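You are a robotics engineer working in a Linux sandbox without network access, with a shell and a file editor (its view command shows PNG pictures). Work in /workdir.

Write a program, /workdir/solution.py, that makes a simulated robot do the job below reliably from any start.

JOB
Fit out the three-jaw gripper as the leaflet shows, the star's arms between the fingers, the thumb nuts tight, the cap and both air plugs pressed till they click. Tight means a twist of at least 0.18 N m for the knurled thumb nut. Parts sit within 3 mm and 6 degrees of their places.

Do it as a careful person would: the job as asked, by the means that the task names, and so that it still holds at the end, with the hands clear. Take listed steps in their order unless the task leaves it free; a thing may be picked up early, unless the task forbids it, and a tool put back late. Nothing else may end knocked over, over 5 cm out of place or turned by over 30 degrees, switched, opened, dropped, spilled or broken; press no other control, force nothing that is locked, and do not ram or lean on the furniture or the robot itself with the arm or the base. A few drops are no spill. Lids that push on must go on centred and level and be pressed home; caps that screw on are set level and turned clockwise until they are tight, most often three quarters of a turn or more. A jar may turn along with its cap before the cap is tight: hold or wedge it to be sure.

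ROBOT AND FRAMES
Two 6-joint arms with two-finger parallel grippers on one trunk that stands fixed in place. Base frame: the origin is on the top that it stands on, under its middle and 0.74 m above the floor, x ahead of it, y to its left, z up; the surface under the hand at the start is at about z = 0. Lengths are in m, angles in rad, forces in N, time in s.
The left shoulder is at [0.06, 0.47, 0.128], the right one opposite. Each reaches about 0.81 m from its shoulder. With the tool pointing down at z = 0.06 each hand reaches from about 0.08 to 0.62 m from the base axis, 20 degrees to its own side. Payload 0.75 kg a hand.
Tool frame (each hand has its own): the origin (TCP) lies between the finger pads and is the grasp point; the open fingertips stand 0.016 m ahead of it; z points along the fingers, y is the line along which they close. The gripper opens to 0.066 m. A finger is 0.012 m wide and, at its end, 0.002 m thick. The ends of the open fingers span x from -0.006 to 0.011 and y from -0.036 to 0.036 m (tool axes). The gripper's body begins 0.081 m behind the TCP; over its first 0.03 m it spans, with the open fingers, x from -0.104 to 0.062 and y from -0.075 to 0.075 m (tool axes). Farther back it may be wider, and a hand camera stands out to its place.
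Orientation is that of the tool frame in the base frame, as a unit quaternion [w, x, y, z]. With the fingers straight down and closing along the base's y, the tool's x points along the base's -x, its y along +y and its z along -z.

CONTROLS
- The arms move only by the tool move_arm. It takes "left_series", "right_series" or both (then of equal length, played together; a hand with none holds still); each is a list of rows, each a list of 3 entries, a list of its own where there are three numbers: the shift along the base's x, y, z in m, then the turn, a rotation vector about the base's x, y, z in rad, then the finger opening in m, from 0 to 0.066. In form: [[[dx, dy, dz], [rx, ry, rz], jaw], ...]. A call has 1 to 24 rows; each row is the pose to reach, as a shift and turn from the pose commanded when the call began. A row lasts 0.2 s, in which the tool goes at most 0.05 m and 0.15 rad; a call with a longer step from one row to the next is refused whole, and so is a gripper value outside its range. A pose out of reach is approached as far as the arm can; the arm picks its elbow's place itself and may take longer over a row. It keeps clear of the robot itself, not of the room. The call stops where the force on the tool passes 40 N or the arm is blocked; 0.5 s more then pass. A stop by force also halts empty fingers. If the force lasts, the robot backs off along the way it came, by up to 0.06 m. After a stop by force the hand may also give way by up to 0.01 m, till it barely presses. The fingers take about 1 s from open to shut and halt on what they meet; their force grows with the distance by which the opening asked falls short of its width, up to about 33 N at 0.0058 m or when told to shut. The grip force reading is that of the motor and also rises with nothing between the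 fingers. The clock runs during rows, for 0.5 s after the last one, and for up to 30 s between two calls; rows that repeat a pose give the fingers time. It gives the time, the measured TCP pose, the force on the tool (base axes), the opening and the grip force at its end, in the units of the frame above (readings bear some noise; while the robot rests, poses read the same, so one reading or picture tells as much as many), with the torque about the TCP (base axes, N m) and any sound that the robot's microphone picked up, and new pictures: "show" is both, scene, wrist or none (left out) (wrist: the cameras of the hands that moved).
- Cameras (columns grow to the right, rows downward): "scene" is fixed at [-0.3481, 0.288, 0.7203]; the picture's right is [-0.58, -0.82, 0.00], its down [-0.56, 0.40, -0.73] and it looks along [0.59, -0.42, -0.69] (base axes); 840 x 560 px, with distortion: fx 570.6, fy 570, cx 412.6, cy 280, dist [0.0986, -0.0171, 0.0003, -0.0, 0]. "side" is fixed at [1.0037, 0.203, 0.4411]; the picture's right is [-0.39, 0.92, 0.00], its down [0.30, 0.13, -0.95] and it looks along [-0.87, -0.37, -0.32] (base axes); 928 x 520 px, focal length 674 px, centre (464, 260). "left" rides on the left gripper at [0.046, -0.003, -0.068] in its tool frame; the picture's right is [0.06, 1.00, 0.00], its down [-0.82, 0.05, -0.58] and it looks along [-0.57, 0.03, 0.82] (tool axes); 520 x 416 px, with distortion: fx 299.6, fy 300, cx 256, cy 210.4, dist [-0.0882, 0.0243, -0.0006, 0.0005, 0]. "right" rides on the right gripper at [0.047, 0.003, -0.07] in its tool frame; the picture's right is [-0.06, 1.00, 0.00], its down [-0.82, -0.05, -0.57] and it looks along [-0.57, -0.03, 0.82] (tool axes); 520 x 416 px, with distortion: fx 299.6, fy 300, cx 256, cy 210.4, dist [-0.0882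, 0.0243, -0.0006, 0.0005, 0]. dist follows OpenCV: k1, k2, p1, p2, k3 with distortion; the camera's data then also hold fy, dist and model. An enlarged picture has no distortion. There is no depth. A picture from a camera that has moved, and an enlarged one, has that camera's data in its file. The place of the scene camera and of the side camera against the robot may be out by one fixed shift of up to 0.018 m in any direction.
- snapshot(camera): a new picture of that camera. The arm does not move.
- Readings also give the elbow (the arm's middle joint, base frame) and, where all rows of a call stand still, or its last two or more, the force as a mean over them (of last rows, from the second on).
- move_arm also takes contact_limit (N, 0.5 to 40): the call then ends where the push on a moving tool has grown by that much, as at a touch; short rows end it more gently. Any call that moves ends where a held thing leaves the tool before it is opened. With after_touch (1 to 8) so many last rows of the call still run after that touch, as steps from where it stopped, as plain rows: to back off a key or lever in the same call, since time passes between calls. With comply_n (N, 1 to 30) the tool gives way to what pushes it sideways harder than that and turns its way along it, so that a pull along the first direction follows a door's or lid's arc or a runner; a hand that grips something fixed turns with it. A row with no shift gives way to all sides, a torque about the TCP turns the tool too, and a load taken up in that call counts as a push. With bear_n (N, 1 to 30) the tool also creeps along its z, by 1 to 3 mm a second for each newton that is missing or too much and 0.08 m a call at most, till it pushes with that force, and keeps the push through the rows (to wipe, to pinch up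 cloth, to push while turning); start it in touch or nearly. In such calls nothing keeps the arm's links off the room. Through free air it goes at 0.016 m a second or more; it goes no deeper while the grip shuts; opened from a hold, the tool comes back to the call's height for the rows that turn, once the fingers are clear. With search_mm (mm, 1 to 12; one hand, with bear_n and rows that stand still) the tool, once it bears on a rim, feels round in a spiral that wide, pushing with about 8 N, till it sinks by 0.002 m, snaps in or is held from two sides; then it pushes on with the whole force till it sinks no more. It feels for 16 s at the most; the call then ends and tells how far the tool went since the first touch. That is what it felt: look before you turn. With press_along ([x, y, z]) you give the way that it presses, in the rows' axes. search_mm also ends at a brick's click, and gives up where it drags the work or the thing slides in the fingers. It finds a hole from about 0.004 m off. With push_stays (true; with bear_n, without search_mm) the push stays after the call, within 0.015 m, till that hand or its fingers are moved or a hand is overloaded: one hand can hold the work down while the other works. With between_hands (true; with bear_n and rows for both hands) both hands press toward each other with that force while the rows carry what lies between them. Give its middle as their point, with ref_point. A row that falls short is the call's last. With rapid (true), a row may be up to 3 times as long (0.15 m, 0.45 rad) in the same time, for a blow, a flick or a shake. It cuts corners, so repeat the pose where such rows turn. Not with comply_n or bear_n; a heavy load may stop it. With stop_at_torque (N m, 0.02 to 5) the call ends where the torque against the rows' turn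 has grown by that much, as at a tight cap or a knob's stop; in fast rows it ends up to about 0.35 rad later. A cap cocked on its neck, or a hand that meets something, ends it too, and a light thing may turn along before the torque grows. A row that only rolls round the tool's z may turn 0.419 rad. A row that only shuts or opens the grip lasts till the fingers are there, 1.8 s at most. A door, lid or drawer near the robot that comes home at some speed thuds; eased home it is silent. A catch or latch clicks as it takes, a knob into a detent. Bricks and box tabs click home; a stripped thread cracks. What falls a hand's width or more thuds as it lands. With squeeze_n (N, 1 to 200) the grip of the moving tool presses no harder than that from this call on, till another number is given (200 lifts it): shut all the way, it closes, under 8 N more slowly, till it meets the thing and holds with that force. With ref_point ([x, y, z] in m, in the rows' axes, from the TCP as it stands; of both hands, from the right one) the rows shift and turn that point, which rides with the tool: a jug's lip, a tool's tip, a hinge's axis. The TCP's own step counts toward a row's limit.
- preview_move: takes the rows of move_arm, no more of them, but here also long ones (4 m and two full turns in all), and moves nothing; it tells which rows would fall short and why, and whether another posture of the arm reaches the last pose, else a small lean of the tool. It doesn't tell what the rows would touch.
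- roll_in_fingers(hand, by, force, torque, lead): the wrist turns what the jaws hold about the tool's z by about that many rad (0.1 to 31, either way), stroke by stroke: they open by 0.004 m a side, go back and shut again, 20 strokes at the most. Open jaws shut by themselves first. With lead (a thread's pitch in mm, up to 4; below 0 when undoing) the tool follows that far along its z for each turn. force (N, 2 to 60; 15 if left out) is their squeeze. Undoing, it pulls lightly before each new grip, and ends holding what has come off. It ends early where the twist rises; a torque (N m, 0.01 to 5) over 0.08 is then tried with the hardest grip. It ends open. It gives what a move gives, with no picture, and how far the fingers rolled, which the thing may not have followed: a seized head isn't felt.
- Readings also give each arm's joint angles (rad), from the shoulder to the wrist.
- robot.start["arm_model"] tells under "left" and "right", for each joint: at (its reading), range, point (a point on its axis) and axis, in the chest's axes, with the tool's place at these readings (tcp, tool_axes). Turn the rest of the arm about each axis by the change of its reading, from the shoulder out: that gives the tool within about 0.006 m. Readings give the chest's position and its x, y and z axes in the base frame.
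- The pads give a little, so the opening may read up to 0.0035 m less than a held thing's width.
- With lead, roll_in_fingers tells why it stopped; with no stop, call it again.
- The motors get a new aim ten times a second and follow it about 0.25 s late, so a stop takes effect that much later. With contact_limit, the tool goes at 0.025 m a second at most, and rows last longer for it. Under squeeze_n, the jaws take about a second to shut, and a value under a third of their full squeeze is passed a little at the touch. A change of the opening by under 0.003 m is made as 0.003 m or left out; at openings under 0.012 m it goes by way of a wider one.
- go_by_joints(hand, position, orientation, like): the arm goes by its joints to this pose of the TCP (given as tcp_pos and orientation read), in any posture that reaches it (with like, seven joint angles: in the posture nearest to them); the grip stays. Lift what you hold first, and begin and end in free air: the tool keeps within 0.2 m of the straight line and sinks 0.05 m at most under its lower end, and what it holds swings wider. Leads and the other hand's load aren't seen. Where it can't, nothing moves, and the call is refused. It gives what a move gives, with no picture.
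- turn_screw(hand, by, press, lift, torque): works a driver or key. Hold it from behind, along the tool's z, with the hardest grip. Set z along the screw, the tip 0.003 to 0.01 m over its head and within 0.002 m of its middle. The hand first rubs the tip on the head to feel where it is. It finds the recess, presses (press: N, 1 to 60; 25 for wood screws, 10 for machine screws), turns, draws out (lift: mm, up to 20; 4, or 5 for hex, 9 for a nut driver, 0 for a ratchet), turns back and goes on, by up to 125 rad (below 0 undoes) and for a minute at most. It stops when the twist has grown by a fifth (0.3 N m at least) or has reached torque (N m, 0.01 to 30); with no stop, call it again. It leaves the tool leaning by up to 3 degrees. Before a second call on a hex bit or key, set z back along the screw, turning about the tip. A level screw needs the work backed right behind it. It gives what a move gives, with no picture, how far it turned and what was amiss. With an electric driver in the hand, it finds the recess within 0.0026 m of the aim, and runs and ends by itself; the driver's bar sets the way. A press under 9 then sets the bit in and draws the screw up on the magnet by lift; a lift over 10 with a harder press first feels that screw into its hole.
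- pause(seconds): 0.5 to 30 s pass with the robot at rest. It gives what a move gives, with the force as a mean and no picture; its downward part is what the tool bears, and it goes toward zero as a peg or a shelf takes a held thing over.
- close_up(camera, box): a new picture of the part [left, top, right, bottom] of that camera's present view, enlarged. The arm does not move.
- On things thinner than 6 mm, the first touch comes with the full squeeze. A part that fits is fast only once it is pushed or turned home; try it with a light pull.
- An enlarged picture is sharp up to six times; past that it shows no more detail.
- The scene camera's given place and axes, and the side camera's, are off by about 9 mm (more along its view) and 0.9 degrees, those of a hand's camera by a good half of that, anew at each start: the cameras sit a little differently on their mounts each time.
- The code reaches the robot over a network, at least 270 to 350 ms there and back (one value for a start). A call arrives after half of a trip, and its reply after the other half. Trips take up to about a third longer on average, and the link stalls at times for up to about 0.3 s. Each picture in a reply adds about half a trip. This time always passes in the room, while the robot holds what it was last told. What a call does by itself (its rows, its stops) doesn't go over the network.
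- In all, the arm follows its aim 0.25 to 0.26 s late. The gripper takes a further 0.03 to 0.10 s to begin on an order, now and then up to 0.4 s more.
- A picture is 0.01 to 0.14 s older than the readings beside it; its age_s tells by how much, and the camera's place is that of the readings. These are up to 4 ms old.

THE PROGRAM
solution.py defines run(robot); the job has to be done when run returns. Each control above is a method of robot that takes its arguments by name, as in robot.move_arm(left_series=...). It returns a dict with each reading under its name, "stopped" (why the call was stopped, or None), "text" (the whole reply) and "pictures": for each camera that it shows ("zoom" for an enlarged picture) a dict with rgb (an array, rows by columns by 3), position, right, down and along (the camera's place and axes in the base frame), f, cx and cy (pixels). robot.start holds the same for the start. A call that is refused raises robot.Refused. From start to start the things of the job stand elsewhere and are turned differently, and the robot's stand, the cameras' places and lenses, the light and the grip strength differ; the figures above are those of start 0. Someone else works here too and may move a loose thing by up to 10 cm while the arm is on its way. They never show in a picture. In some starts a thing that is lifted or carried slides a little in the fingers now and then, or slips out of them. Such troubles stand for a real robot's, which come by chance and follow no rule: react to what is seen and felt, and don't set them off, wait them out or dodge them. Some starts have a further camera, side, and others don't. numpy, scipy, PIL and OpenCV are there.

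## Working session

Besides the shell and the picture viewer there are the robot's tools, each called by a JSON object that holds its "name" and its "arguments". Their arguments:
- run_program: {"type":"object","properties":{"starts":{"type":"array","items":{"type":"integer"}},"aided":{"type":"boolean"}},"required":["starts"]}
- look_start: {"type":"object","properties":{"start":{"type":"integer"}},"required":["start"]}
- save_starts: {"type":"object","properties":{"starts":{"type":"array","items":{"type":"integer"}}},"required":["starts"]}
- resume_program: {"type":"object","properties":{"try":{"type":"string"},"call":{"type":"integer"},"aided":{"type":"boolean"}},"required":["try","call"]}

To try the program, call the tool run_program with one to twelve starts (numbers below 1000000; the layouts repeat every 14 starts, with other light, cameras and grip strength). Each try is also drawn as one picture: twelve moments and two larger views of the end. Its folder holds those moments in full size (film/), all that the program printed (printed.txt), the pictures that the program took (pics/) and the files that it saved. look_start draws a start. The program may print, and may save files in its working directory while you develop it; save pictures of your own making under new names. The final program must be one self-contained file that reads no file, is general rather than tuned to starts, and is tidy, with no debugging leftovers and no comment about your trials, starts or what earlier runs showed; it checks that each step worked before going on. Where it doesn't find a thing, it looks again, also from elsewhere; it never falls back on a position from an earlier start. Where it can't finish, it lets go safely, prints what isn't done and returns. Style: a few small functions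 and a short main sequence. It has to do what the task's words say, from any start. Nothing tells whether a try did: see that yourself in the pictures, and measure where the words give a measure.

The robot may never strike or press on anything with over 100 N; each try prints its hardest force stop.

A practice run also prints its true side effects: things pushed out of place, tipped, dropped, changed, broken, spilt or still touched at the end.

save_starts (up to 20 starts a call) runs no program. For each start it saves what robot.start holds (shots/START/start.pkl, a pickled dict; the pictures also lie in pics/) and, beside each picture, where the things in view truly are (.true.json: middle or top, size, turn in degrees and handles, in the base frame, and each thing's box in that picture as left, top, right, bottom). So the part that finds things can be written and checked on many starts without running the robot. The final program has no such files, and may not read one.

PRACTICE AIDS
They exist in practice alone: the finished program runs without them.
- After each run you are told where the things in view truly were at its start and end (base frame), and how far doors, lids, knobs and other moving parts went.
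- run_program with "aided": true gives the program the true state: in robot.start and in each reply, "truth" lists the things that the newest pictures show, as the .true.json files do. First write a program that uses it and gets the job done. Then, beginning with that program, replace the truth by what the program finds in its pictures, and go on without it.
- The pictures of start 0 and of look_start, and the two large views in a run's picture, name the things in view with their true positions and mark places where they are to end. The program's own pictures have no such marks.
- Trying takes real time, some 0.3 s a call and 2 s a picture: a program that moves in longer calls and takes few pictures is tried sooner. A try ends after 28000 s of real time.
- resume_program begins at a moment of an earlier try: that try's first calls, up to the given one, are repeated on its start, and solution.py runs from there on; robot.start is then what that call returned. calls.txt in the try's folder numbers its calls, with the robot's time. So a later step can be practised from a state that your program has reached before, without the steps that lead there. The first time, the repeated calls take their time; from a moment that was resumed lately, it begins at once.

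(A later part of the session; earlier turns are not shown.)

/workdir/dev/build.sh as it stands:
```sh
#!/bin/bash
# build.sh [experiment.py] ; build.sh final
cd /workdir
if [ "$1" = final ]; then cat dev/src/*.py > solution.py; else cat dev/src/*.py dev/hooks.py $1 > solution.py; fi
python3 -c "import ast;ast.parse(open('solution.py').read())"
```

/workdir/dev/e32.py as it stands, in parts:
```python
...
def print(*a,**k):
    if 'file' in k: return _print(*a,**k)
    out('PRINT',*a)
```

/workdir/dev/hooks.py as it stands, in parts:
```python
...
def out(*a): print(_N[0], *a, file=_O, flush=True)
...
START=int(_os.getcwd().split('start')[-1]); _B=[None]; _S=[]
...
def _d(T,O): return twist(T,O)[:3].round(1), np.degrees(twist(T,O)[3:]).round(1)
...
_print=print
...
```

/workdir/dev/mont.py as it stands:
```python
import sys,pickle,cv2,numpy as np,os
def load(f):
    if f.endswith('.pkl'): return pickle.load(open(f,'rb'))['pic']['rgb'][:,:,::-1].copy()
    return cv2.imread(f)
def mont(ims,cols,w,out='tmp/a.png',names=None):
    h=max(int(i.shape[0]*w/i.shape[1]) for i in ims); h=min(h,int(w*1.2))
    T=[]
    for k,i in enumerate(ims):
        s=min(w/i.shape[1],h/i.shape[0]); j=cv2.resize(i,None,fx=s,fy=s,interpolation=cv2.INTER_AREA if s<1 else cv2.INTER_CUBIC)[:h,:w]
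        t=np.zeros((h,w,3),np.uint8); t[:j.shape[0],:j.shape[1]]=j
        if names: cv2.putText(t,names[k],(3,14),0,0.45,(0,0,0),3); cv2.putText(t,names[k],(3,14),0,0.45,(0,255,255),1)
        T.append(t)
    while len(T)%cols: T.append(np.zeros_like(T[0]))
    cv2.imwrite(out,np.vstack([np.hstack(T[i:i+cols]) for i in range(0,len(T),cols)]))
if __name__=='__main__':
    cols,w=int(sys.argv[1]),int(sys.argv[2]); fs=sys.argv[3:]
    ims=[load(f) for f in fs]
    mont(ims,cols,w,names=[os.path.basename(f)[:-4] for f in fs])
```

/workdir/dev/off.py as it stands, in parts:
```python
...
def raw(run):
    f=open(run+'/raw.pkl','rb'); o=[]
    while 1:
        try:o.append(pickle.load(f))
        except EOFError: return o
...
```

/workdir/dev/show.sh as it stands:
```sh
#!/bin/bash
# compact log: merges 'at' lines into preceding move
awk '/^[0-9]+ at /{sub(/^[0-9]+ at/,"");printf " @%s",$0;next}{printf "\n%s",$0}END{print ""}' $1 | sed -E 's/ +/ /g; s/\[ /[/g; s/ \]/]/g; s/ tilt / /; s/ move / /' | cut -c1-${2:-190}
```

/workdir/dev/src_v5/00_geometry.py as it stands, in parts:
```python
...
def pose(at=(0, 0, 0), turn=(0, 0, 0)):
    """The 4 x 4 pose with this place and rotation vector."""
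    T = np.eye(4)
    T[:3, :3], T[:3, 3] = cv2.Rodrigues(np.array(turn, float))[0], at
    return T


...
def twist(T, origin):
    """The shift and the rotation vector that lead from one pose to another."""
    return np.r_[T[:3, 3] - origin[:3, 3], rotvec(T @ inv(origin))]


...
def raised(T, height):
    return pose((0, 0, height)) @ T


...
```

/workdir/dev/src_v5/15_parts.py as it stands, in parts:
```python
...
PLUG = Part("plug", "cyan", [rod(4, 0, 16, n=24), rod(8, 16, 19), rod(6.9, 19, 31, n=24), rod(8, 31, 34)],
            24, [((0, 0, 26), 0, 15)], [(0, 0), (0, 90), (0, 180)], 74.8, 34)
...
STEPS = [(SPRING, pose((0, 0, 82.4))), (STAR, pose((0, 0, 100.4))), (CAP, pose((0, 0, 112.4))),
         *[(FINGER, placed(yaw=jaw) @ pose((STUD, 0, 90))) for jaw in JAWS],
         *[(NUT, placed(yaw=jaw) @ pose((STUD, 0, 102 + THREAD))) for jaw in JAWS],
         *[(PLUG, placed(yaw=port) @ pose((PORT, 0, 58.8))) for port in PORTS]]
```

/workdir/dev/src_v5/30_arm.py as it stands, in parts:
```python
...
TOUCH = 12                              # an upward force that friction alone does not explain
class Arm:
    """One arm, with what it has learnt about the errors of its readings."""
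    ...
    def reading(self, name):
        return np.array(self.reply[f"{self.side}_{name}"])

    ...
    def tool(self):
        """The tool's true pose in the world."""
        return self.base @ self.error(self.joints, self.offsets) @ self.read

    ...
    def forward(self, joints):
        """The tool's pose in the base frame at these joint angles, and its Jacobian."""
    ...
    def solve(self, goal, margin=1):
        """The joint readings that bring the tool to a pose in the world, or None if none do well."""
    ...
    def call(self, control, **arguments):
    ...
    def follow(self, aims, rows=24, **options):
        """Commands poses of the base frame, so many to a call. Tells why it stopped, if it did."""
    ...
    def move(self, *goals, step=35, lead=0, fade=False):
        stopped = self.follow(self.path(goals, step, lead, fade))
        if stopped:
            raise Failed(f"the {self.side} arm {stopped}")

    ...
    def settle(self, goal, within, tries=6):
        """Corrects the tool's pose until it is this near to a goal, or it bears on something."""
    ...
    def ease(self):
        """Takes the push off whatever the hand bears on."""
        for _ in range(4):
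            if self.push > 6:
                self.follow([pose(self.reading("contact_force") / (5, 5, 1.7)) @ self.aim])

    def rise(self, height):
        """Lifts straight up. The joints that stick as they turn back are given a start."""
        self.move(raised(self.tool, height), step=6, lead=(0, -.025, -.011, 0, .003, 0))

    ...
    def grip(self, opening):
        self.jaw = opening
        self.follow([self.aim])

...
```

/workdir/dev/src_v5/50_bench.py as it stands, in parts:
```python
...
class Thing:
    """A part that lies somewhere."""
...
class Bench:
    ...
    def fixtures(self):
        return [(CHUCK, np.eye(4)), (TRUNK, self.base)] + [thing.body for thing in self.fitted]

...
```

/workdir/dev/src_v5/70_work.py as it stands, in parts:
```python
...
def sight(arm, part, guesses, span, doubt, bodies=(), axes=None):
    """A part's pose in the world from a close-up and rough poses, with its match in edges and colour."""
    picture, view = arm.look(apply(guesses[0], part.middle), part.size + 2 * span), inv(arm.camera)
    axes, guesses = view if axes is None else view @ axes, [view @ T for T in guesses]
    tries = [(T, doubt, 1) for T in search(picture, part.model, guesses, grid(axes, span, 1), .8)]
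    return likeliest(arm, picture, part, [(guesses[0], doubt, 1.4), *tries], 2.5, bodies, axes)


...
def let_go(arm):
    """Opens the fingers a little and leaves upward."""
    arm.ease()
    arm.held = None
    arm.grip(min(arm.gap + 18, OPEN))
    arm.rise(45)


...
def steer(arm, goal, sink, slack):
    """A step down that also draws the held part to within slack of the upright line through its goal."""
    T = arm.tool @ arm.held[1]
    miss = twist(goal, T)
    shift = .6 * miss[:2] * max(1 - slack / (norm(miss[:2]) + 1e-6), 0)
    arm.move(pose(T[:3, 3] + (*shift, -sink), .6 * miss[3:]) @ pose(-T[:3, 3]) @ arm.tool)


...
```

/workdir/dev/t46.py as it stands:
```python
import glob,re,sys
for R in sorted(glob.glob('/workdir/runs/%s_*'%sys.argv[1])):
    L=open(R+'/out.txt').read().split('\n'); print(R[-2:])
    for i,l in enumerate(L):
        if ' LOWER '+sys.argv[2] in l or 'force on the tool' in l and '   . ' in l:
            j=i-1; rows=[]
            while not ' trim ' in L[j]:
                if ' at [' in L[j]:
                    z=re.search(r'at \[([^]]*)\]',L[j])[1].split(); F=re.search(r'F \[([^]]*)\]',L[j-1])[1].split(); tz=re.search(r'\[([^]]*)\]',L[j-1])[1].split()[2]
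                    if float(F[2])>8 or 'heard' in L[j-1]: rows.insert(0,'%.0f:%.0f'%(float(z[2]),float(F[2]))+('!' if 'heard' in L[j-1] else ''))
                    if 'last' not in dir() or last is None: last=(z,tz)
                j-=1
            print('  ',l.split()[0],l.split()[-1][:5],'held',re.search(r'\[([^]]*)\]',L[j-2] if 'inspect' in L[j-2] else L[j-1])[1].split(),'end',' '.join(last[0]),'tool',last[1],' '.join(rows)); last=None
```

View /workdir/tmp/a.png

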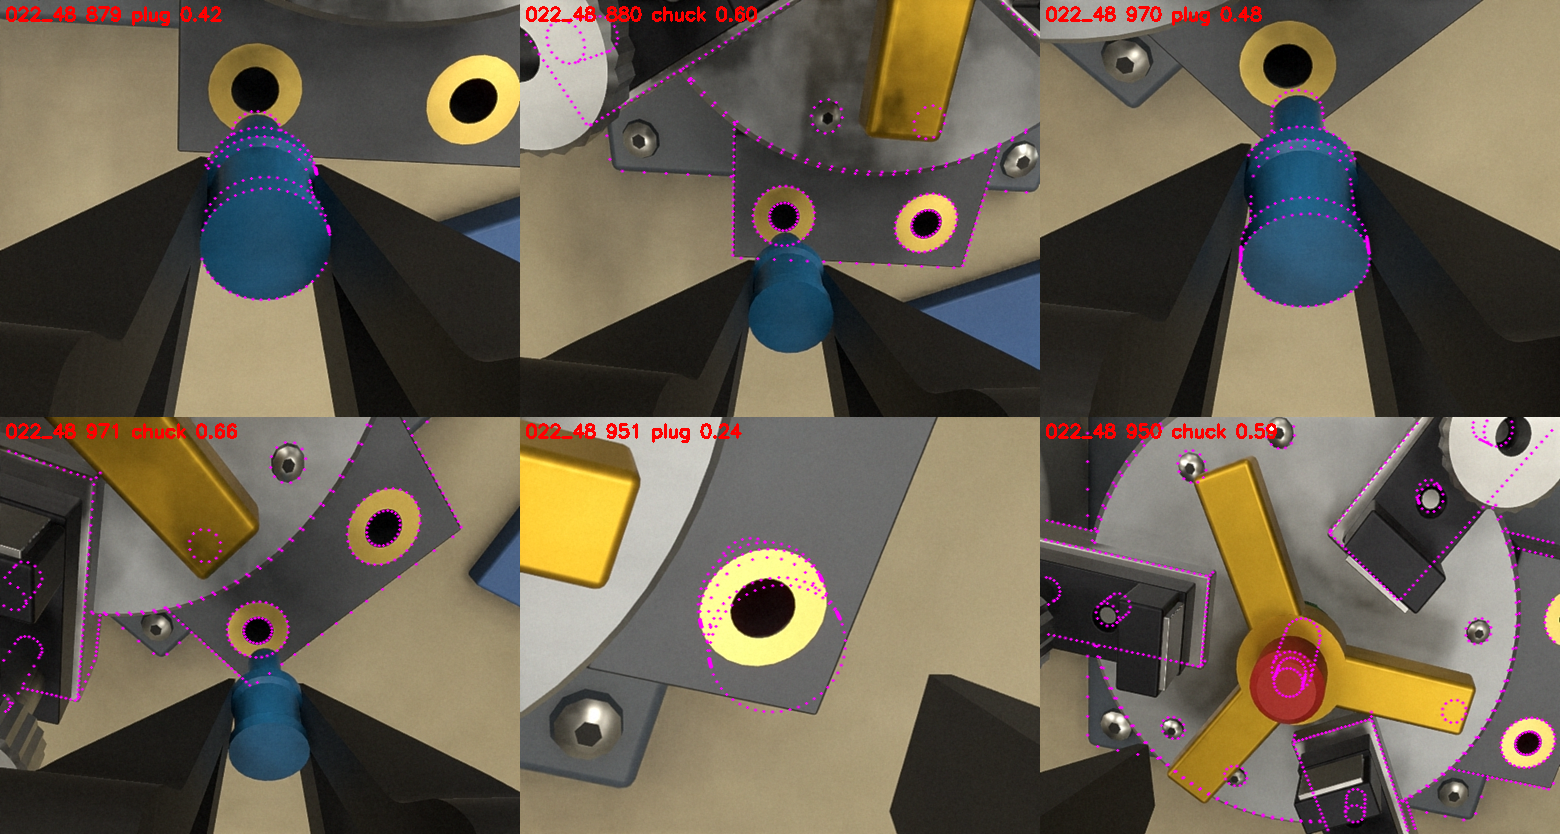

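```bash
cd /workdir/dev; cat > t48.py <<'E'
from off import *
for R in ('022_start48','022_start44','022_start50','022_start42'):
    run='/workdir/runs/'+R
    ck=pickle.load(open(run+'/ck_0.pkl','rb'))
    class X: start=ck['start']
    arms={s:Arm(X,s) for s in('left','right')}; D={'left':[],'right':[]}; ok={'left':False,'right':False}
    for n,side,c,k,rep in raw(run):
        a=arms[side]
        if c=='go_by_joints': a.aim=a.read; a.reply={**a.reply,**rep}; ok[side]=True; continue
        if c!='move_arm': continue
        a.reply={**a.reply,**rep}; row=k[side+'_series'][-1]
        if rep['stopped'] or 'out of reach' in rep['text']: a.aim=a.read; continue
        T=pose(turn=row[1])@a.aim; T[:3,3]=a.aim[:3,3]+np.multiply(row[0],1000); a.aim=T
        if not ok[side]: continue
        J=a.forward(a.joints)[1]; lag=np.linalg.solve(J,twist(a.aim,a.read)); J=J.copy(); J[:3]/=1000
        tau=-J.T@np.r_[a.reading('contact_force'),a.reading('wrist_torque')]
        D[side].append((lag,tau))
    for s in D:
        L,Tq=map(np.array,zip(*D[s])); o=[]
        for j in range(6):
            p=np.polyfit(L[:,j],Tq[:,j],1); o.append('%.0f(%.2f,r%.2f)'%(p[0],p[1],np.corrcoef(L[:,j],Tq[:,j])[0,1]))
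        print(R,s,len(L),' '.join(o),'| fric',np.percentile(abs(Tq),60,axis=0))
E
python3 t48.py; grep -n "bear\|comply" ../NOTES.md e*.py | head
```

```text
022_start48 left 683 13(-0.04,r0.23) 123(2.08,r0.68) 82(0.92,r0.37) -0(-0.02,r-0.02) 13(-0.16,r0.10) 1(0.01,r0.19) | fric [0.26 1.72 1.95 0.11 0.71 0.03]
022_start48 right 451 24(0.01,r0.25) 36(0.64,r0.45) 68(0.43,r0.38) -0(0.02,r-0.01) -9(0.15,r-0.10) 2(0.00,r0.56) | fric [0.22 0.67 1.13 0.11 0.55 0.03]
022_start44 left 377 9(-0.07,r0.14) 63(1.76,r0.52) 42(0.50,r0.32) -1(-0.01,r-0.12) -4(0.33,r-0.05) 2(-0.00,r0.50) | fric [0.26 1.24 2.11 0.13 0.92 0.03]
022_start44 right 362 23(-0.05,r0.23) 45(0.99,r0.46) 81(0.70,r0.44) 6(-0.02,r0.24) -6(0.21,r-0.06) 3(0.00,r0.61) | fric [0.24 0.97 1.66 0.11 0.62 0.03]
022_start50 left 330 12(0.11,r0.14) 81(2.22,r0.68) 27(0.73,r0.24) 3(0.05,r0.22) 4(0.42,r0.06) 2(0.01,r0.48) | fric [0.26 1.23 1.95 0.1  1.01 0.03]
022_start50 right 463 23(-0.01,r0.25) 44(0.95,r0.44) 110(0.55,r0.51) 2(0.04,r0.07) -1(0.16,r-0.01) 2(0.00,r0.58) | fric [0.25 0.88 1.6  0.12 0.58 0.03]
022_start42 left 312 9(-0.01,r0.12) 42(1.71,r0.35) 8(0.90,r0.11) 2(0.01,r0.15) 10(0.56,r0.19) 2(0.00,r0.42) | fric [0.27 1.3  2.33 0.11 1.22 0.03]
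022_start42 right 383 23(0.05,r0.30) 40(1.01,r0.41) 121(0.58,r0.55) 0(0.02,r0.00) -4(0.17,r-0.03) 3(0.01,r0.61) | fric [0.25 1.07 1.71 0.11 0.75 0.03]
```

```bash
cd /workdir; cat > dev/e33.py <<'E'

_modes=list({48:'ABCBCBC'}.get(START,'BCBCBC' if START%2 else 'CBCBCB'))
def press(arm,goal):
    mode=_modes.pop(0); out('PRINT MODE',mode)
    if mode=='C':
        for n in (14,18,22,26,30):
            arm.follow([arm.aim]*10,bear_n=n,comply_n=2,press_along=[0,0,-1]); arm.aim=arm.read
            out('PRINT bear',n,arm.clicked,_d(arm.tool@arm.held[1],goal)[0])
            if arm.clicked: return True
        return False
    for _ in range(25):
        F=arm.reading('contact_force')
        if arm.clicked or norm(F)>35: break
        if mode=='A': steer(arm,goal,3.5,.6)
        else: arm.follow([pose((*(F[:2]/8),-2.5))@arm.aim])
    return arm.clicked
def lower(arm, goal):
    part, waits = arm.held[0], 0
    for _ in range(50):
        at = (arm.tool @ arm.held[1])[:3, 3]
        over, home = at[2] - part.entry, at[2] < goal[2, 3] + (5 if part.push else 2.5)
        if arm.push > (8 if home else TOUCH):
            r=home and press(arm,goal); out('LOWER plug',r); return r
        wait = 0 < over < 5 and norm(at[:2] - goal[:2, 3]) > .6 and waits < 8
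        waits += wait
        steer(arm, goal, .3 if wait else 5 if over > 10 else 2.5 if over > -3 else 3.5, .6 * (over < -3))
    return False
STEPS[:]=STEPS[-2:]
def print(*a,**k):
    if 'file' in k: return _print(*a,**k)
    out('PRINT',*a)
E
dev/build.sh dev/e33.py; cat tmp/o2.txt | tail -1
```

```text
/workdir/runs/021_start39 884
```

{"name": "run_program", "arguments": {"starts": [48,52,43]}}

```text
start 48: the program ran to its end; ended at 848 s after 434 calls; force stops 0; side effects: none; picture: runs/023_start48/film.png
truly, at the start (base frame, m): green spring middle [0.054, 0.13, 0.009], turned 72.0 degrees; pusher star middle [-0.001, -0.152, 0.006], turned 92.0 degrees; gripper finger middle [0.206, -0.155, 0.015], turned -179.0 degrees; gripper finger middle [0.237, -0.209, 0.015], turned -162.0 degrees; gripper finger middle [0.22, -0.312, 0.015], turned 162.0 degrees; red cap middle [0.325, 0.132, 0.019], turned -156.0 degrees; knurled thumb nut middle [0.287, 0.034, 0.027], turned -47.0 degrees; knurled thumb nut middle [0.274, 0.109, 0.027], turned -156.0 degrees; knurled thumb nut middle [0.251, 0.159, 0.027], turned -156.0 degrees; blue air plug middle [0.144, 0.238, 0.027], turned 173.0 degrees; blue air plug middle [0.151, 0.288, 0.027], turned 173.0 degrees; parts board middle [0.299, 0.121, 0.01], turned 114.0 degrees; plug holder middle [0.147, 0.263, 0.013], turned 83.0 degrees
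truly, at the end (base frame, m): green spring middle [0.054, 0.13, 0.009], turned 72.0 degrees; pusher star middle [-0.001, -0.152, 0.006], turned 92.0 degrees; gripper finger middle [0.206, -0.155, 0.015], turned -179.0 degrees; gripper finger middle [0.237, -0.209, 0.015], turned -162.0 degrees; gripper finger middle [0.22, -0.312, 0.015], turned 162.0 degrees; red cap middle [0.325, 0.132, 0.019], turned -156.0 degrees; knurled thumb nut middle [0.287, 0.034, 0.027], turned -47.0 degrees; knurled thumb nut middle [0.274, 0.109, 0.027], turned -156.0 degrees; knurled thumb nut middle [0.251, 0.159, 0.027], turned -156.0 degrees; blue air plug middle [0.086, 0.12, 0.008], turned -78.0 degrees; blue air plug middle [0.128, 0.139, 0.008], turned 70.0 degrees; plug holder middle [0.148, 0.263, 0.013], turned 81.0 degrees; parts board middle [0.299, 0.121, 0.01], turned 114.0 degrees

start 52: the program ran to its end; ended at 318 s after 150 calls; force stops 0; side effects: none; picture: runs/023_start52/film.png
truly, at the start (base frame, m): green spring middle [-0.003, 0.105, 0.009], turned -102.0 degrees; pusher star middle [0.014, -0.301, 0.006], turned -24.0 degrees; gripper finger middle [0.21, -0.186, 0.015], turned -155.0 degrees; gripper finger middle [0.158, -0.276, 0.015], turned -180.0 degrees; gripper finger middle [0.247, -0.359, 0.015], turned -132.0 degrees; red cap middle [0.204, 0.129, 0.019], turned -176.0 degrees; knurled thumb nut middle [0.152, 0.071, 0.027], turned -176.0 degrees; knurled thumb nut middle [0.13, 0.131, 0.027], turned 160.0 degrees; knurled thumb nut middle [0.145, 0.18, 0.027], turned -176.0 degrees; blue air plug middle [0.067, 0.132, 0.027], turned 171.0 degrees; blue air plug middle [0.074, 0.181, 0.027], turned 171.0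 degrees; parts board middle [0.176, 0.127, 0.01], turned 94.0 degrees; plug holder middle [0.07, 0.157, 0.013], turned 81.0 degrees
truly, at the end (base frame, m): green spring middle [-0.003, 0.105, 0.009], turned -102.0 degrees; pusher star middle [0.014, -0.301, 0.006], turned -24.0 degrees; gripper finger middle [0.21, -0.186, 0.015], turned -155.0 degrees; gripper finger middle [0.158, -0.276, 0.015], turned -180.0 degrees; gripper finger middle [0.247, -0.359, 0.015], turned -132.0 degrees; red cap middle [0.204, 0.129, 0.019], turned -176.0 degrees; knurled thumb nut middle [0.152, 0.071, 0.027], turned -176.0 degrees; knurled thumb nut middle [0.13, 0.131, 0.027], turned 160.0 degrees; knurled thumb nut middle [0.145, 0.18, 0.027], turned -176.0 degrees; blue air plug middle [0.211, -0.04, 0.076], turned -109.0 degrees; blue air plug middle [0.211, -0.08, 0.076], turned -154.0 degrees; parts board middle [0.176, 0.127, 0.01], turned 94.0 degrees; plug holder middle [0.071, 0.16, 0.013], turned 81.0 degrees

start 43: the program ran to its end; ended at 321 s after 148 calls; force stops 0; side effects: none; picture: runs/023_start43/film.png
truly, at the start (base frame, m): green spring middle [0.26, 0.273, 0.009], turned 1.0 degrees; pusher star middle [-0.094, -0.088, 0.006], turned 104.0 degrees; gripper finger middle [0.218, -0.185, 0.015], turned 139.0 degrees; gripper finger middle [0.06, -0.207, 0.015], turned -30.0 degrees; gripper finger middle [0.114, -0.306, 0.015], turned 169.0 degrees; red cap middle [0.426, -0.002, 0.019], turned 32.0 degrees; knurled thumb nut middle [0.347, 0.05, 0.027], turned 98.0 degrees; knurled thumb nut middle [0.401, 0.057, 0.027], turned 98.0 degrees; knurled thumb nut middle [0.456, 0.065, 0.027], turned 98.0 degrees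; blue air plug middle [0.107, 0.136, 0.027], turned 163.0 degrees; blue air plug middle [0.122, 0.184, 0.027], turned 163.0 degrees; parts board middle [0.405, 0.03, 0.01], turned 8.0 degrees; plug holder middle [0.115, 0.16, 0.013], turned 73.0 degrees
truly, at the end (base frame, m): green spring middle [0.26, 0.273, 0.009], turned 1.0 degrees; pusher star middle [-0.094, -0.088, 0.006], turned 104.0 degrees; gripper finger middle [0.218, -0.185, 0.015], turned 139.0 degrees; gripper finger middle [0.06, -0.207, 0.015], turned -30.0 degrees; gripper finger middle [0.114, -0.306, 0.015], turned 169.0 degrees; red cap middle [0.426, -0.002, 0.019], turned 32.0 degrees; knurled thumb nut middle [0.347, 0.05, 0.027], turned 98.0 degrees; knurled thumb nut middle [0.401, 0.057, 0.027], turned 98.0 degrees; knurled thumb nut middle [0.456, 0.065, 0.027], turned 98.0 degrees; blue air plug middle [0.199, -0.1, 0.076], turned 165.0 degrees; blue air plug middle [0.227, -0.071, 0.076], turned -178.0 degrees; plug holder middle [0.114, 0.161, 0.013], turned 74.0 degrees; parts board middle [0.405, 0.03, 0.01], turned 8.0 degrees
```

```bash
cd /workdir; cat > dev/t49.py <<'E'
import glob,re,sys
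import numpy as np
for R in sorted(glob.glob('/workdir/runs/%s_*'%sys.argv[1])):
    print('==',R[-2:]); on=False
    for l in open(R+'/out.txt'):
        if 'PRINT MODE' in l: on=True; print(l.split()[0],l.split()[-1],end=' ')
        elif ' LOWER ' in l and on: on=False; print(l.split()[-1])
        elif on and '   . ' in l:
            v=[np.array(x.split(),float) for x in re.findall(r'\[([^]]*)\]',l)[:3]]
            print('%.1f:%.0f/%.0f,%.0f'%(v[0][2],v[2][2],v[2][0],v[2][1])+('!' if 'heard' in l else ''),end=' ')
        elif 'PRINT' in l and 'bear' not in l: print(l[:110].strip())
E
python3 dev/t49.py 023; awk '$1>=95 && $1<=135' runs/023_start48/out.txt > tmp/x.txt; dev/show.sh tmp/x.txt 260 | sed 's/ \. l / /' | grep -v RECOG | head -60
```

```text
== 43
81 B 98.6:7/2,6 98.3:17/4,-7 98.0:18/2,-6 98.0:16/1,3 97.9:19/2,-1 97.8:20/2,-2 97.7:22/2,0 97.4:24/2,2 96.1:21/1,5! True
136 C 98.9:15/-0,0 98.4:23/1,-2 95.6:25/-1,4! True
== 48
92 A 98.1:17/2,-6 98.0:20/1,-3 98.0:15/-3,9 97.9:20/-2,5 97.9:20/-4,10 97.6:18/-7,21 97.1:21/-8,22 97.1:35/-2,6 False
116 B 99.5:7/0,-2 99.5:12/0,-2 99.4:14/2,-6 99.4:16/0,-1 99.4:18/1,-2 99.4:22/1,-0 99.4:24/-0,0 99.3:24/-0,2 99.3:25/-0,3 99.2:27/-1,2 99.2:29/-1,1 99.2:32/-3,7 99.2:33/-1,3 99.1:36/-2,2 False
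154 C 98.5:17/2,-7 98.5:21/1,-4 98.4:27/-0,1 98.3:30/1,1 98.3:34/-0,2 False
184 B 98.7:-3/-7,19 98.6:13/7,-17 98.6:3/-6,20 98.6:16/6,-15 98.5:6/-6,17 98.6:19/5,-15 98.5:10/-7,18 98.6:22/5,-12 98.5:15/-6,18 98.5:25/4,-12 98.5:23/-3,5 98.5:27/4,-9 98.3:25/-2,10 98.3:35/3,-8 False
204 PRINT Trying again: the left arm cannot reach [ 82. -25. 129.].
264 C 99.0:18/2,-4 98.9:21/-0,1 97.7:25/-1,2 97.7:29/-1,5 97.7:33/-2,7 False
286 B 98.1:3/0,-2 98.1:2/-4,14 98.1:13/4,-14 98.1:4/-4,12 98.0:15/2,-9 98.0:17/2,-5 98.0:14/-2,6 98.0:20/0,-3 98.0:22/1,-2 98.0:22/-1,1 98.0:25/-0,3 98.0:26/-1,1 98.0:29/1,1 97.9:30/0,1 97.9:34/-1,2 97.9:35/0,2 False
319 C 101.0:18/4,-10 101.1:22/3,-7 101.0:26/1,-6 101.0:31/1,-2 101.0:33/0,0 False
330 PRINT Trying again: the left arm cannot reach [ 79. -22. 130.].
372 PRINT Trying again: the fingers met something beside the plug.
394 PRINT Trying again: the fingers met something beside the plug.
428 PRINT Stopped: the plug could not be fitted. Not fitted: plug, plug.
== 52
83 C 97.4:20/-1,4 97.2:21/-1,4 96.1:27/-2,6! True
131 B 97.5:8/-0,-0 97.5:15/2,-5 97.5:15/1,3 97.4:19/1,-1 97.4:20/-0,2 97.4:22/-0,2 97.4:24/-1,2 97.3:26/0,3 97.2:27/-0,1 97.2:30/-0,2 96.3:31/-0,4! True

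95 1 t222 [78.4 -22.7 98.] [-0.8 0.] F [-3.3 9.3 14.6] tz0.00 w-27 gap 14.3 @ [0. -0.8 0.3] [-0.6 0. 0.1]
96 1 t223 [78.3 -22.8 97.9] [-0.8 0.] F [-2.1 5.1 20.5] tz0.00 w-27 gap 14.3 @ [-0.1 -0.9 0.2] [-0.6 0. 0.1]
97 1 t224 [78.3 -22.8 97.9] [-0.6 0.1] F [-4.3 10. 19.7] tz0.00 w-27 gap 14.3 @ [0.1 -0.9 0.2] [-0.6 -0.2 -0.1]
98 1 t225 [78.3 -22.9 97.6] [-0.5 0.3] F [-7. 21. 18.3] tz-0.06 w-27 gap 14.3 @ [0.2 -0.9 -0.] [-0.4 -0.3 0.2]
99 1 t226 [78.3 -23.3 97.1] [-0.6 0.7] F [-7.9 22.1 21.3] tz0.01 w-27 gap 14.3 @ [0.2 -1. -0.6] [-0. -0.3 0.2]
100 1 t227 [78.3 -23.4 97.1] [-0.6 0.7] F [-1.9 5.9 35.3] tz-0.06 w-27 gap 14.3 @ [0.2 -1.1 -0.6] [-0. -0.3 0.2]
100 LOWER plug False
101 1 t229 [78.5 -23.3 97.3] [-0.8 1.2] F [-3.4 10.2 9.4] tz0.00 w-27 gap 14.3 
102 1 t230 [78.3 -22.8 97.4] [-0.9 1.3] F [-1.8 6.6 2.9] tz-0.01 w-27 gap 14.3 
103 6 t232 [76.8 -19.6 124.9] [-1.5 2.8] F [-2.5 6.4 -5.3] tz-0.02 w-27 gap 14.3 
104 inspect 0.51 [0.5 -0.2 37.9] [-2.1 -0.3 -1.] [0.8 -6. 0.]
105 trim [0.61] [0.6 -0.5 2.3] [-0.1 -0.1 0.1]
106 2 t234 [79.1 -22.5 136.2] [-2.5 3.] F [-5.7 16.2 -4.3] tz0.07 w-27 gap 14.3 @ [0.9 -0.3 39.6] [-2.5 -2. -0.1]
107 2 t236 [79.8 -23.3 131.6] [-3.8 4.3] F [-6.5 16.4 -4.2] tz0.08 w-27 gap 14.3 @ [0.8 -0.3 35.1] [-1.3 -0.7 0.]
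108 1 t237 [79.6 -23.6 126.3] [-4.2 5.2] F [-7.2 16.3 -4.2] tz0.00 w-27 gap 14.3 @ [0.2 0. 29.9] [-0.3 -0.3 0.]
109 1 t238 [80.2 -25.2 125.] [-4.1 4.9] F [-1.2 1.1 1.7] tz-0.01 w-27 gap 14.3 @ [0.9 -1.7 28.6] [-0.6 -0.4 0.]
110 1 t239 [79.4 -25. 120.1] [-4.4 5.1] F [0.2 -4.9 4.6] tz0.00 w-26 gap 14.3 @ [-0. -1.4 23.7] [-0.4 -0.1 0.]
111 1 t240 [79. -23.7 115.] [-4.6 5.7] F [-3.9 10.1 -1.] tz0.02 w-26 gap 14.3 @ [-0.6 0.3 18.7] [0.2 0.1 -0.1]
112 1 t241 [79.1 -23.7 114.9] [-4.6 5.7] F [-3.8 10.2 -2.5] tz0.00 w-26 gap 14.3 @ [-0.5 0.3 18.6] [0.2 0.1 0.1]
113 1 t242 [79.4 -23.9 107.8] [-4.7 5.6] F [2.1 -9.1 3.5] tz0.00 w-26 gap 14.3 @ [-0.2 -0. 11.5] [0.1 0.2 0.]
114 1 t244 [79.7 -24.2 105.3] [-4.7 5.6] F [2.2 -8.1 3.6] tz-0.01 w-26 gap 14.3 @ [0.1 -0.3 9.] [0.1 0.2 -0.]
115 1 t245 [80.1 -24.4 102.7] [-4.5 5.4] F [1.1 -8. 4.2] tz-0.03 w-26 gap 14.3 @ [0.6 -0.6 6.3] [-0.1 0. -0.1]
116 1 t246 [80. -24.1 99.5] [-4.6 5.5] F [3.5 -12.2 9.8] tz0.00 w-26 gap 14.3 @ [0.5 -0.3 3.1] [-0. 0.1 -0.1]
116 PRINT MODE B
117 1 t247 [80. -24. 99.5] [-4.6 5.5] F [0.3 -1.7 7.1] tz-0.02 w-26 gap 14.3 
118 1 t248 [80. -24.2 99.5] [-4.5 5.4] F [0.3 -2.1 12.1] tz-0.04 w-26 gap 14.3 
119 1 t249 [80. -24.4 99.4] [-4.7 5.4] F [2.5 -5.5 14.1] tz-0.03 w-26 gap 14.3 
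120 1 t250 [80. -24.4 99.4] [-4.7 5.4] F [0.2 -0.9 16.5] tz-0.04 w-26 gap 14.3 
121 1 t251 [79.9 -24.4 99.4] [-4.5 5.2] F [0.9 -2.2 18.5] tz-0.05 w-26 gap 14.3 
122 1 t252 [79.9 -24.4 99.4] [-4.6 5.] F [0.6 -0.1 21.6] tz-0.06 w-26 gap 14.3 
123 1 t253 [79.9 -24.3 99.4] [-4.4 4.9] F [-0.5 0.4 23.5] tz-0.06 w-26 gap 14.3 
124 1 t254 [79.8 -24.3 99.3] [-4.4 4.8] F [-0.1 2.3 23.9] tz-0.15 w-26 gap 14.3 
125 1 t256 [79.8 -24.3 99.3] [-4.3 4.8] F [-0.3 3.1 25.3] tz-0.12 w-26 gap 14.3 
126 1 t257 [79.7 -24.2 99.2] [-4.2 4.4] F [-1. 1.9 26.9] tz-0.06 w-26 gap 14.3 
127 1 t258 [79.7 -24.1 99.2] [-4.1 4.2] F [-0.6 0.8 28.8] tz-0.05 w-26 gap 14.3 
128 1 t259 [79.6 -24.1 99.2] [-4. 4.] F [-3. 6.9 31.6] tz-0.04 w-26 gap 14.3 
129 1 t260 [79.6 -24.1 99.2] [-3.9 3.8] F [-0.9 3.1 33.] tz-0.07 w-26 gap 14.3 
130 1 t261 [79.6 -23.9 99.1] [-3.9 3.4] F [-1.9 1.6 36.2] tz-0.01 w-26 gap 14.3 
130 LOWER plug False
131 1 t262 [79.8 -24. 99.3] [-4.1 4.1] F [-5.1 14.4 7.7] tz0.03 w-26 gap 14.3 
132 1 t263 [79.8 -24.1 99.3] [-4.1 4.1] F [2.2 -7.9 10.9] tz-0.05 w-26 gap 14.3 
133 1 t264 [79.7 -23.5 99.5] [-4.2 4.7] F [-3.8 9.7 -2.4] tz0.04 w-26 gap 14.3 
134 6 t266 [79.9 -22.8 132.2] [-4.2 5.] F [-2.5 8.2 -5.5] tz0.00 w-27 gap 14.3 
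135 inspect 0.53 [0.6 -0. 37.9] [0.1 0.2 -0.] [-0.6 0.2 -0.1]
```

```bash
cd /workdir; ls runs | awk -F_start '$2%14==6' | tr '\n' ' '; python3 dev/t46.py 021 plug | grep -A4 '^34' | cut -c1-200; python3 dev/t46.py 022 cap | cut -c1-160 | grep -v ' a held'; grep "SIGHT plug" runs/022_*/out.txt | grep -v start48 | awk '{printf "%s %s %s | ",$6,$7,$8}' | cut -c1-900; cd dev; cat > t50.py <<'E'
from off import *
for R in sorted(glob.glob('/workdir/runs/022_*')):
    L=raw(R); g=[(round(rep[s+'_finger_gap']*1000,1),rep[s+'_grasp_force']) for n,s,c,k,rep in L if c=='move_arm' and s=='left' and 13<rep[s+'_finger_gap']*1000<15.5]
    print(R[-2:],np.median(g,0))
L=raw('/workdir/runs/023_start48')
print([rep['text'] for n,s,c,k,rep in L if n==158][0])
E
python3 t50.py
```

```text
013_start6 014_start20 015_start34 016_start34 021_start34 022_start48 023_start48 34
   786 True held ['2.6', '-0.1', '38.1'] end -0.8 -0.1 -1. tool 95.8 0:14 0:17 0:18 0:16 0:13 0:16 0:19 -0:20 -0:30 -1:25!
   855 True held ['2.6', '0.2', '39.2'] end -0.5 -0.1 -1.1 tool 96.9 0:12 0:17 -0:20 -0:18 -0:25 -0:22 -0:24 -0:22 -1:25!
38
   1433 True held ['7.5', '0.4', '36.7'] end 1.4 -0.7 -0.2 tool 96.1 15:9 1:10 1:13 1:11 1:15 1:12 1:17 1:23 -0:15!
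42
   209 True held ['5.9', '-0.7', '17.5'] end -0.4 -0. 1. tool 131.8 2:10 1:15!
43
   236 True held ['4.6', '-0.5', '17.2'] end -0.2 -0.2 0.7 tool 130.8 1:17!
44
   178 True held ['2.8', '1.3', '19.'] end -0.4 -0.5 0.6 tool 132.1 1:16!
45
   171 True held ['3.2', '0.9', '19.1'] end -0.1 0.1 -0.2 tool 131.3 1:13 -0:16!
46
   173 True held ['3.4', '-0.9', '20.2'] end 0. -0.3 0. tool 132.7 1:12 0:18!
47
   196 True held ['3.4', '1.2', '20.2'] end -0. -0.3 0.5 tool 133.1 0:15!
48
   232 True held ['2.5', '-0.', '22.8'] end -0.2 0. 0.7 tool 135.9 1:16!
49
   167 True held ['3.1', '0.3', '20.3'] end -0.2 -0.1 0.5 tool 133.3 0:8!
50
   178 True held ['3.2', '-0.6', '19.2'] end 0.2 0.3 -0.6 tool 131.1 -1:8!
51
   226 True held ['4.1', '-0.4', '18.6'] end -0.2 -0.5 0.4 tool 131.4 2:8 1:10 1:12 0:11!
52
   193 True held ['4.9', '0.2', '21.1'] end 0.1 0.7 1. tool 134.5 1:15!
53
   173 True held ['2.5', '0.4', '19.7'] end 0.2 -0.6 0.8 tool 132.9 1:12!
[ 0.4 0. | [-0.4 -0.1 -0.7] | [ 0.2 -0.4 | [-0.8 0.1 1. | [ 0.3 -0. | [ 0. 0.5 | [ 0.3 -0.1 | [-0.3 0.5 -1.3] | [ 0.6 0.2 | [ 0.4 0.3 | [ 0. 0.6 | [ 0.4 0. | [ 0.3 0.5 | [ 0.4 0.5 | [ 0.7 0.3 | [ 0.1 0.2 | [ 0.1 0.3 | [-0.1 0.3 -0.9] | [ 0.6 -0. | [ 0.4 -0.2 | [ 0.1 -0. | [ 0.6 -0.4 | 
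42 [14.2 33. ]
43 [14.2 27. ]
44 [14.4  28.95]
45 [14.3 27.1]
46 [14.1 27. ]
47 [13.9  32.95]
48 [14.3 33. ]
49 [14.2 33. ]
50 [14.3 32. ]
51 [14.2 28. ]
52 [14.3 33. ]
53 [14.3 33. ]
time: 299.6
left_tcp_pos: [0.2109, -0.0363, 0.0962]
left_orientation: [-0.059, 0.379, 0.923, -0.019]
left_contact_force: [1.1, 1.0, 30.5]
left_mean force: [0.56, 0.79, 30.01]
left_wrist_torque: [0.75, -0.09, 0.03]
left_finger_gap: 0.0143
left_grasp_force: 33.1
left_joint angles: [1.237, 0.702, 0.0, 0.951, 0.115, 1.541, 0.454]
left_elbow: [0.1381, 0.244, 0.319]
right_tcp_pos: [0.2632, -0.3752, 0.2266]
right_orientation: [-0.023, -0.198, 0.98, -0.004]
right_contact_force: [0.0, -0.1, 0.6]
right_mean force: [0.06, 0.15, 0.14]
right_wrist_torque: [-0.02, -0.01, -0.01]
right_finger_gap: 0.066
right_grasp_force: 0.2
right_joint angles: [0.433, -0.414, 0.0, 1.986, 0.003, 1.618, 0.035]
right_elbow: [-0.0001, -0.498, 0.4269]
left joints allow a turn about the tool's z of: [3.491, -2.618]
chest position: [-0.0, -0.0001, 0.128]
chest axes: [[1.0, 0.0, 0.0002], [0.0, 1.0, 0.0], [-0.0002, 0.0, 1.0]]Traceback (most recent call last):
  File "/workdir/dev/t46.py", line 13, in <module>
    print('  ',l.split()[0],l.split()[-1][:5],'held',re.search(r'\[([^]]*)\]',L[j-2] if 'inspect' in L[j-2] else L[j-1])[1].split(),'end',' '.join(last[0]),'tool',last[1],' '.join(rows)); last=None
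                                                                                                                                                   ~~~~^^^
TypeError: 'NoneType' object is not subscriptable
```

```bash
cd /workdir; cat > dev/e34.py <<'E'

def tr(arm,tag):
    r=arm.call("snapshot",camera=arm.side)
    out('PRINT TRUTH',tag,[(t['centre'],t.get('tilt'),t.get('foot_top_z')) for t in (r.get('truth') or []) if 'air plug' in t['name']])
def straight(arm,most):
    for _ in range(25):
        F=arm.reading('contact_force')
        if arm.clicked or F[2]>most: break
        if arm.follow([pose((*(F[:2]/14),-2.5))@arm.aim]): break
    return arm.clicked
_k=[0]
def press(arm,goal):
    _k[0]+=1; b=_B[0]
    tr(arm,'contact')
    if _k[0]==1:
        out('PRINT MODE top'); let_go(arm); sight(arm,PLUG,[goal],4,(3,3,4,3,3,5),b.fixtures()); tr(arm,'released')
        tool=arm.tool; arm.grip(0); tool[:3,3]=goal[:3,3]+(0,0,34)-tool[:3,:3]@(3.5,0,16)
        arm.move(raised(tool,10),step=6); arm.settle(raised(tool,3),1); arm.move(raised(tool,-3),step=3)
        r=straight(arm,37); tr(arm,'pressed'); out('LOWER plug',r); arm.ease(); arm.rise(45); arm.grip(40); sight(arm,PLUG,[goal],4,(3,3,4,3,3,5),b.fixtures())
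    else:
        out('PRINT MODE hard'); r=straight(arm,36.5); tr(arm,'pressed')
        for d in (10,20,30):
            if arm.clicked: break
            straight(arm,30); arm.follow([raised(arm.aim,-d)]*3); out('PRINT shove',d,arm.clicked,arm.reply['stopped'])
        out('LOWER plug',arm.clicked); let_go(arm); sight(arm,PLUG,[goal],4,(3,3,4,3,3,5),b.fixtures())
    raise StopIteration
def lower(arm, goal):
    part, waits = arm.held[0], 0
    for _ in range(50):
        at = (arm.tool @ arm.held[1])[:3, 3]
        over, home = at[2] - part.entry, at[2] < goal[2, 3] + (5 if part.push else 2.5)
        if arm.push > (8 if home else TOUCH):
            return home and press(arm,goal)
        wait = 0 < over < 5 and norm(at[:2] - goal[:2, 3]) > .6 and waits < 8
        waits += wait
        steer(arm, goal, .3 if wait else 5 if over > 10 else 2.5 if over > -3 else 3.5, .6 * (over < -3))
    return False
STEPS[:]=STEPS[-2:]
_do0=do_step
def do_step(b,p,g):
    try: _do0(b,p,g)
    except StopIteration: b.fitted.append(Thing(p,g))
def print(*a,**k):
    if 'file' in k: return _print(*a,**k)
    out('PRINT',*a)
E
dev/build.sh dev/e34.py
```

```text
(no output)
```

{"name": "run_program", "arguments": {"starts": [48], "aided": true}}

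```text
start 48: the program ran to its end; ended at 343 s after 178 calls; force stops 3, the hardest at 60 N; side effects: none; picture: runs/024_start48/film.png
truly, at the start (base frame, m): green spring middle [0.054, 0.13, 0.009], turned 72.0 degrees; pusher star middle [-0.001, -0.152, 0.006], turned 92.0 degrees; gripper finger middle [0.206, -0.155, 0.015], turned -179.0 degrees; gripper finger middle [0.237, -0.209, 0.015], turned -162.0 degrees; gripper finger middle [0.22, -0.312, 0.015], turned 162.0 degrees; red cap middle [0.325, 0.132, 0.019], turned -156.0 degrees; knurled thumb nut middle [0.287, 0.034, 0.027], turned -47.0 degrees; knurled thumb nut middle [0.274, 0.109, 0.027], turned -156.0 degrees; knurled thumb nut middle [0.251, 0.159, 0.027], turned -156.0 degrees; blue air plug middle [0.144, 0.238, 0.027], turned 173.0 degrees; blue air plug middle [0.151, 0.288, 0.027], turned 173.0 degrees; parts board middle [0.299, 0.121, 0.01], turned 114.0 degrees; plug holder middle [0.147, 0.263, 0.013], turned 83.0 degrees
truly, at the end (base frame, m): green spring middle [0.054, 0.13, 0.009], turned 72.0 degrees; pusher star middle [-0.001, -0.152, 0.006], turned 92.0 degrees; gripper finger middle [0.206, -0.155, 0.015], turned -179.0 degrees; gripper finger middle [0.237, -0.209, 0.015], turned -162.0 degrees; gripper finger middle [0.22, -0.312, 0.015], turned 162.0 degrees; red cap middle [0.325, 0.132, 0.019], turned -156.0 degrees; knurled thumb nut middle [0.287, 0.034, 0.027], turned -47.0 degrees; knurled thumb nut middle [0.274, 0.109, 0.027], turned -156.0 degrees; knurled thumb nut middle [0.251, 0.159, 0.027], turned -156.0 degrees; blue air plug middle [0.211, -0.03, 0.076], turned -159.0 degrees; blue air plug middle [0.211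, 0.01, 0.077], turned -134.0 degrees; plug holder middle [0.147, 0.264, 0.013], turned 84.0 degrees; parts board middle [0.299, 0.121, 0.01], turned 114.0 degrees
```

```bash
cd /workdir; python3 dev/t49.py 024; grep "PRINT\|SIGHT\|heard\|CRASH" runs/024_start48/out.txt | cut -c1-250
```

```text
== 48
84 PRINT TRUTH contact [([0.211, -0.03, 0.077], 1, [0.06, 0.094]), ([0.15, 0.288, 0.027], 0, [0.01, 0.044])]
84 top 98.7:-3/-5,14 99.0:-2/-4,14 140.1:-5/-0,2 89 PRINT TRUTH released [([0.211, -0.03, 0.077], 0, [0.06, 0.094]), ([0.15, 0.288, 0.027], 0, [0.01, 0.044])]
144.3:-5/-1,5 124.7:3/3,-12 118.6:2/2,-7 117.0:-1/-0,2 116.9:0/-3,8 116.7:2/-2,6 116.4:4/-3,14 116.1:13/1,0 115.7:23/2,-2 115.7:25/2,-1 114.9:27/0,2! 101 PRINT TRUTH pressed [([0.211, -0.03, 0.076], 4, [0.059, 0.094]), ([0.15, 0.288, 0.027], 0, [0.01, 0.044])]
True
135 PRINT TRUTH contact [([0.211, -0.03, 0.076], 0, [0.059, 0.093]), ([0.211, 0.01, 0.077], 0, [0.06, 0.094])]
135 hard 98.0:17/0,-2 97.8:19/0,-0 97.8:21/0,2 97.7:22/-0,3 97.3:25/-1,5 97.1:27/-1,4 97.1:29/0,2 97.1:33/-0,4 97.1:35/-1,6 97.2:37/0,5 146 PRINT TRUTH pressed [([0.211, -0.03, 0.076], 0, [0.059, 0.093]), ([0.211, 0.01, 0.077], 1, [0.06, 0.094])]
97.7:-2/-2,7 147 PRINT shove 10 False stopped in row 2 (left hand): the force on the tool passed its limit at 50 N (the rea
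97.8:3/2,-4 97.7:11/2,-4 97.6:14/1,-1 97.5:16/0,1 97.6:18/-0,1 97.6:20/-0,4 97.6:21/-1,4 97.7:24/0,4 97.7:25/-2,4 97.7:28/-2,6 97.8:31/-2,7 98.3:-6/-2,7 159 PRINT shove 20 False stopped in row 2 (left hand): the force on the tool passed its limit at 60 N (the rea
98.3:5/1,-1 98.2:9/2,-2 98.1:11/1,-0 98.0:16/0,1 98.0:18/-1,2 98.0:20/-0,3 98.0:21/-0,5 98.1:24/-0,6 98.1:26/-1,4 98.1:27/-1,6 98.0:31/-3,8 98.4:3/0,1 171 PRINT shove 30 False stopped in row 2 (left hand): the force on the tool passed its limit at 53 N (the rea
False
84 PRINT TRUTH contact [([0.211, -0.03, 0.077], 1, [0.06, 0.094]), ([0.15, 0.288, 0.027], 0, [0.01, 0.044])]
84 PRINT MODE top
88 SIGHT plug 0.59 0.9 [ 0.1 -0.3  0.6] [ 0.2 -0.3  0. ]
89 PRINT TRUTH released [([0.211, -0.03, 0.077], 0, [0.06, 0.094]), ([0.15, 0.288, 0.027], 0, [0.01, 0.044])]
100    . l 1 t225 [ 79.7 -23.1 114.9] [-0.7  1.7] F [ 0.2  1.9 26.6] tz-0.09 w-27 gap 0.0  heard: snap
101 PRINT TRUTH pressed [([0.211, -0.03, 0.076], 4, [0.059, 0.094]), ([0.15, 0.288, 0.027], 0, [0.01, 0.044])]
105 SIGHT plug 0.63 0.9 [ 0.3 -0.7 -0.2] [ 0.  -0.4  0. ]
135 PRINT TRUTH contact [([0.211, -0.03, 0.076], 0, [0.059, 0.093]), ([0.211, 0.01, 0.077], 0, [0.06, 0.094])]
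135 PRINT MODE hard
146 PRINT TRUTH pressed [([0.211, -0.03, 0.076], 0, [0.059, 0.093]), ([0.211, 0.01, 0.077], 1, [0.06, 0.094])]
147 PRINT shove 10 False stopped in row 2 (left hand): the force on the tool passed its limit at 50 N (the readings are from after the stop); the commanded pose is now the measured one
159 PRINT shove 20 False stopped in row 2 (left hand): the force on the tool passed its limit at 60 N (the readings are from after the stop); the commanded pose is now the measured one
171 PRINT shove 30 False stopped in row 2 (left hand): the force on the tool passed its limit at 53 N (the readings are from after the stop); the commanded pose is now the measured one
174 SIGHT plug 0.61 0.89 [ 0.4 -0.   0.8] [ 0.4 -0.2 -0. ]
```

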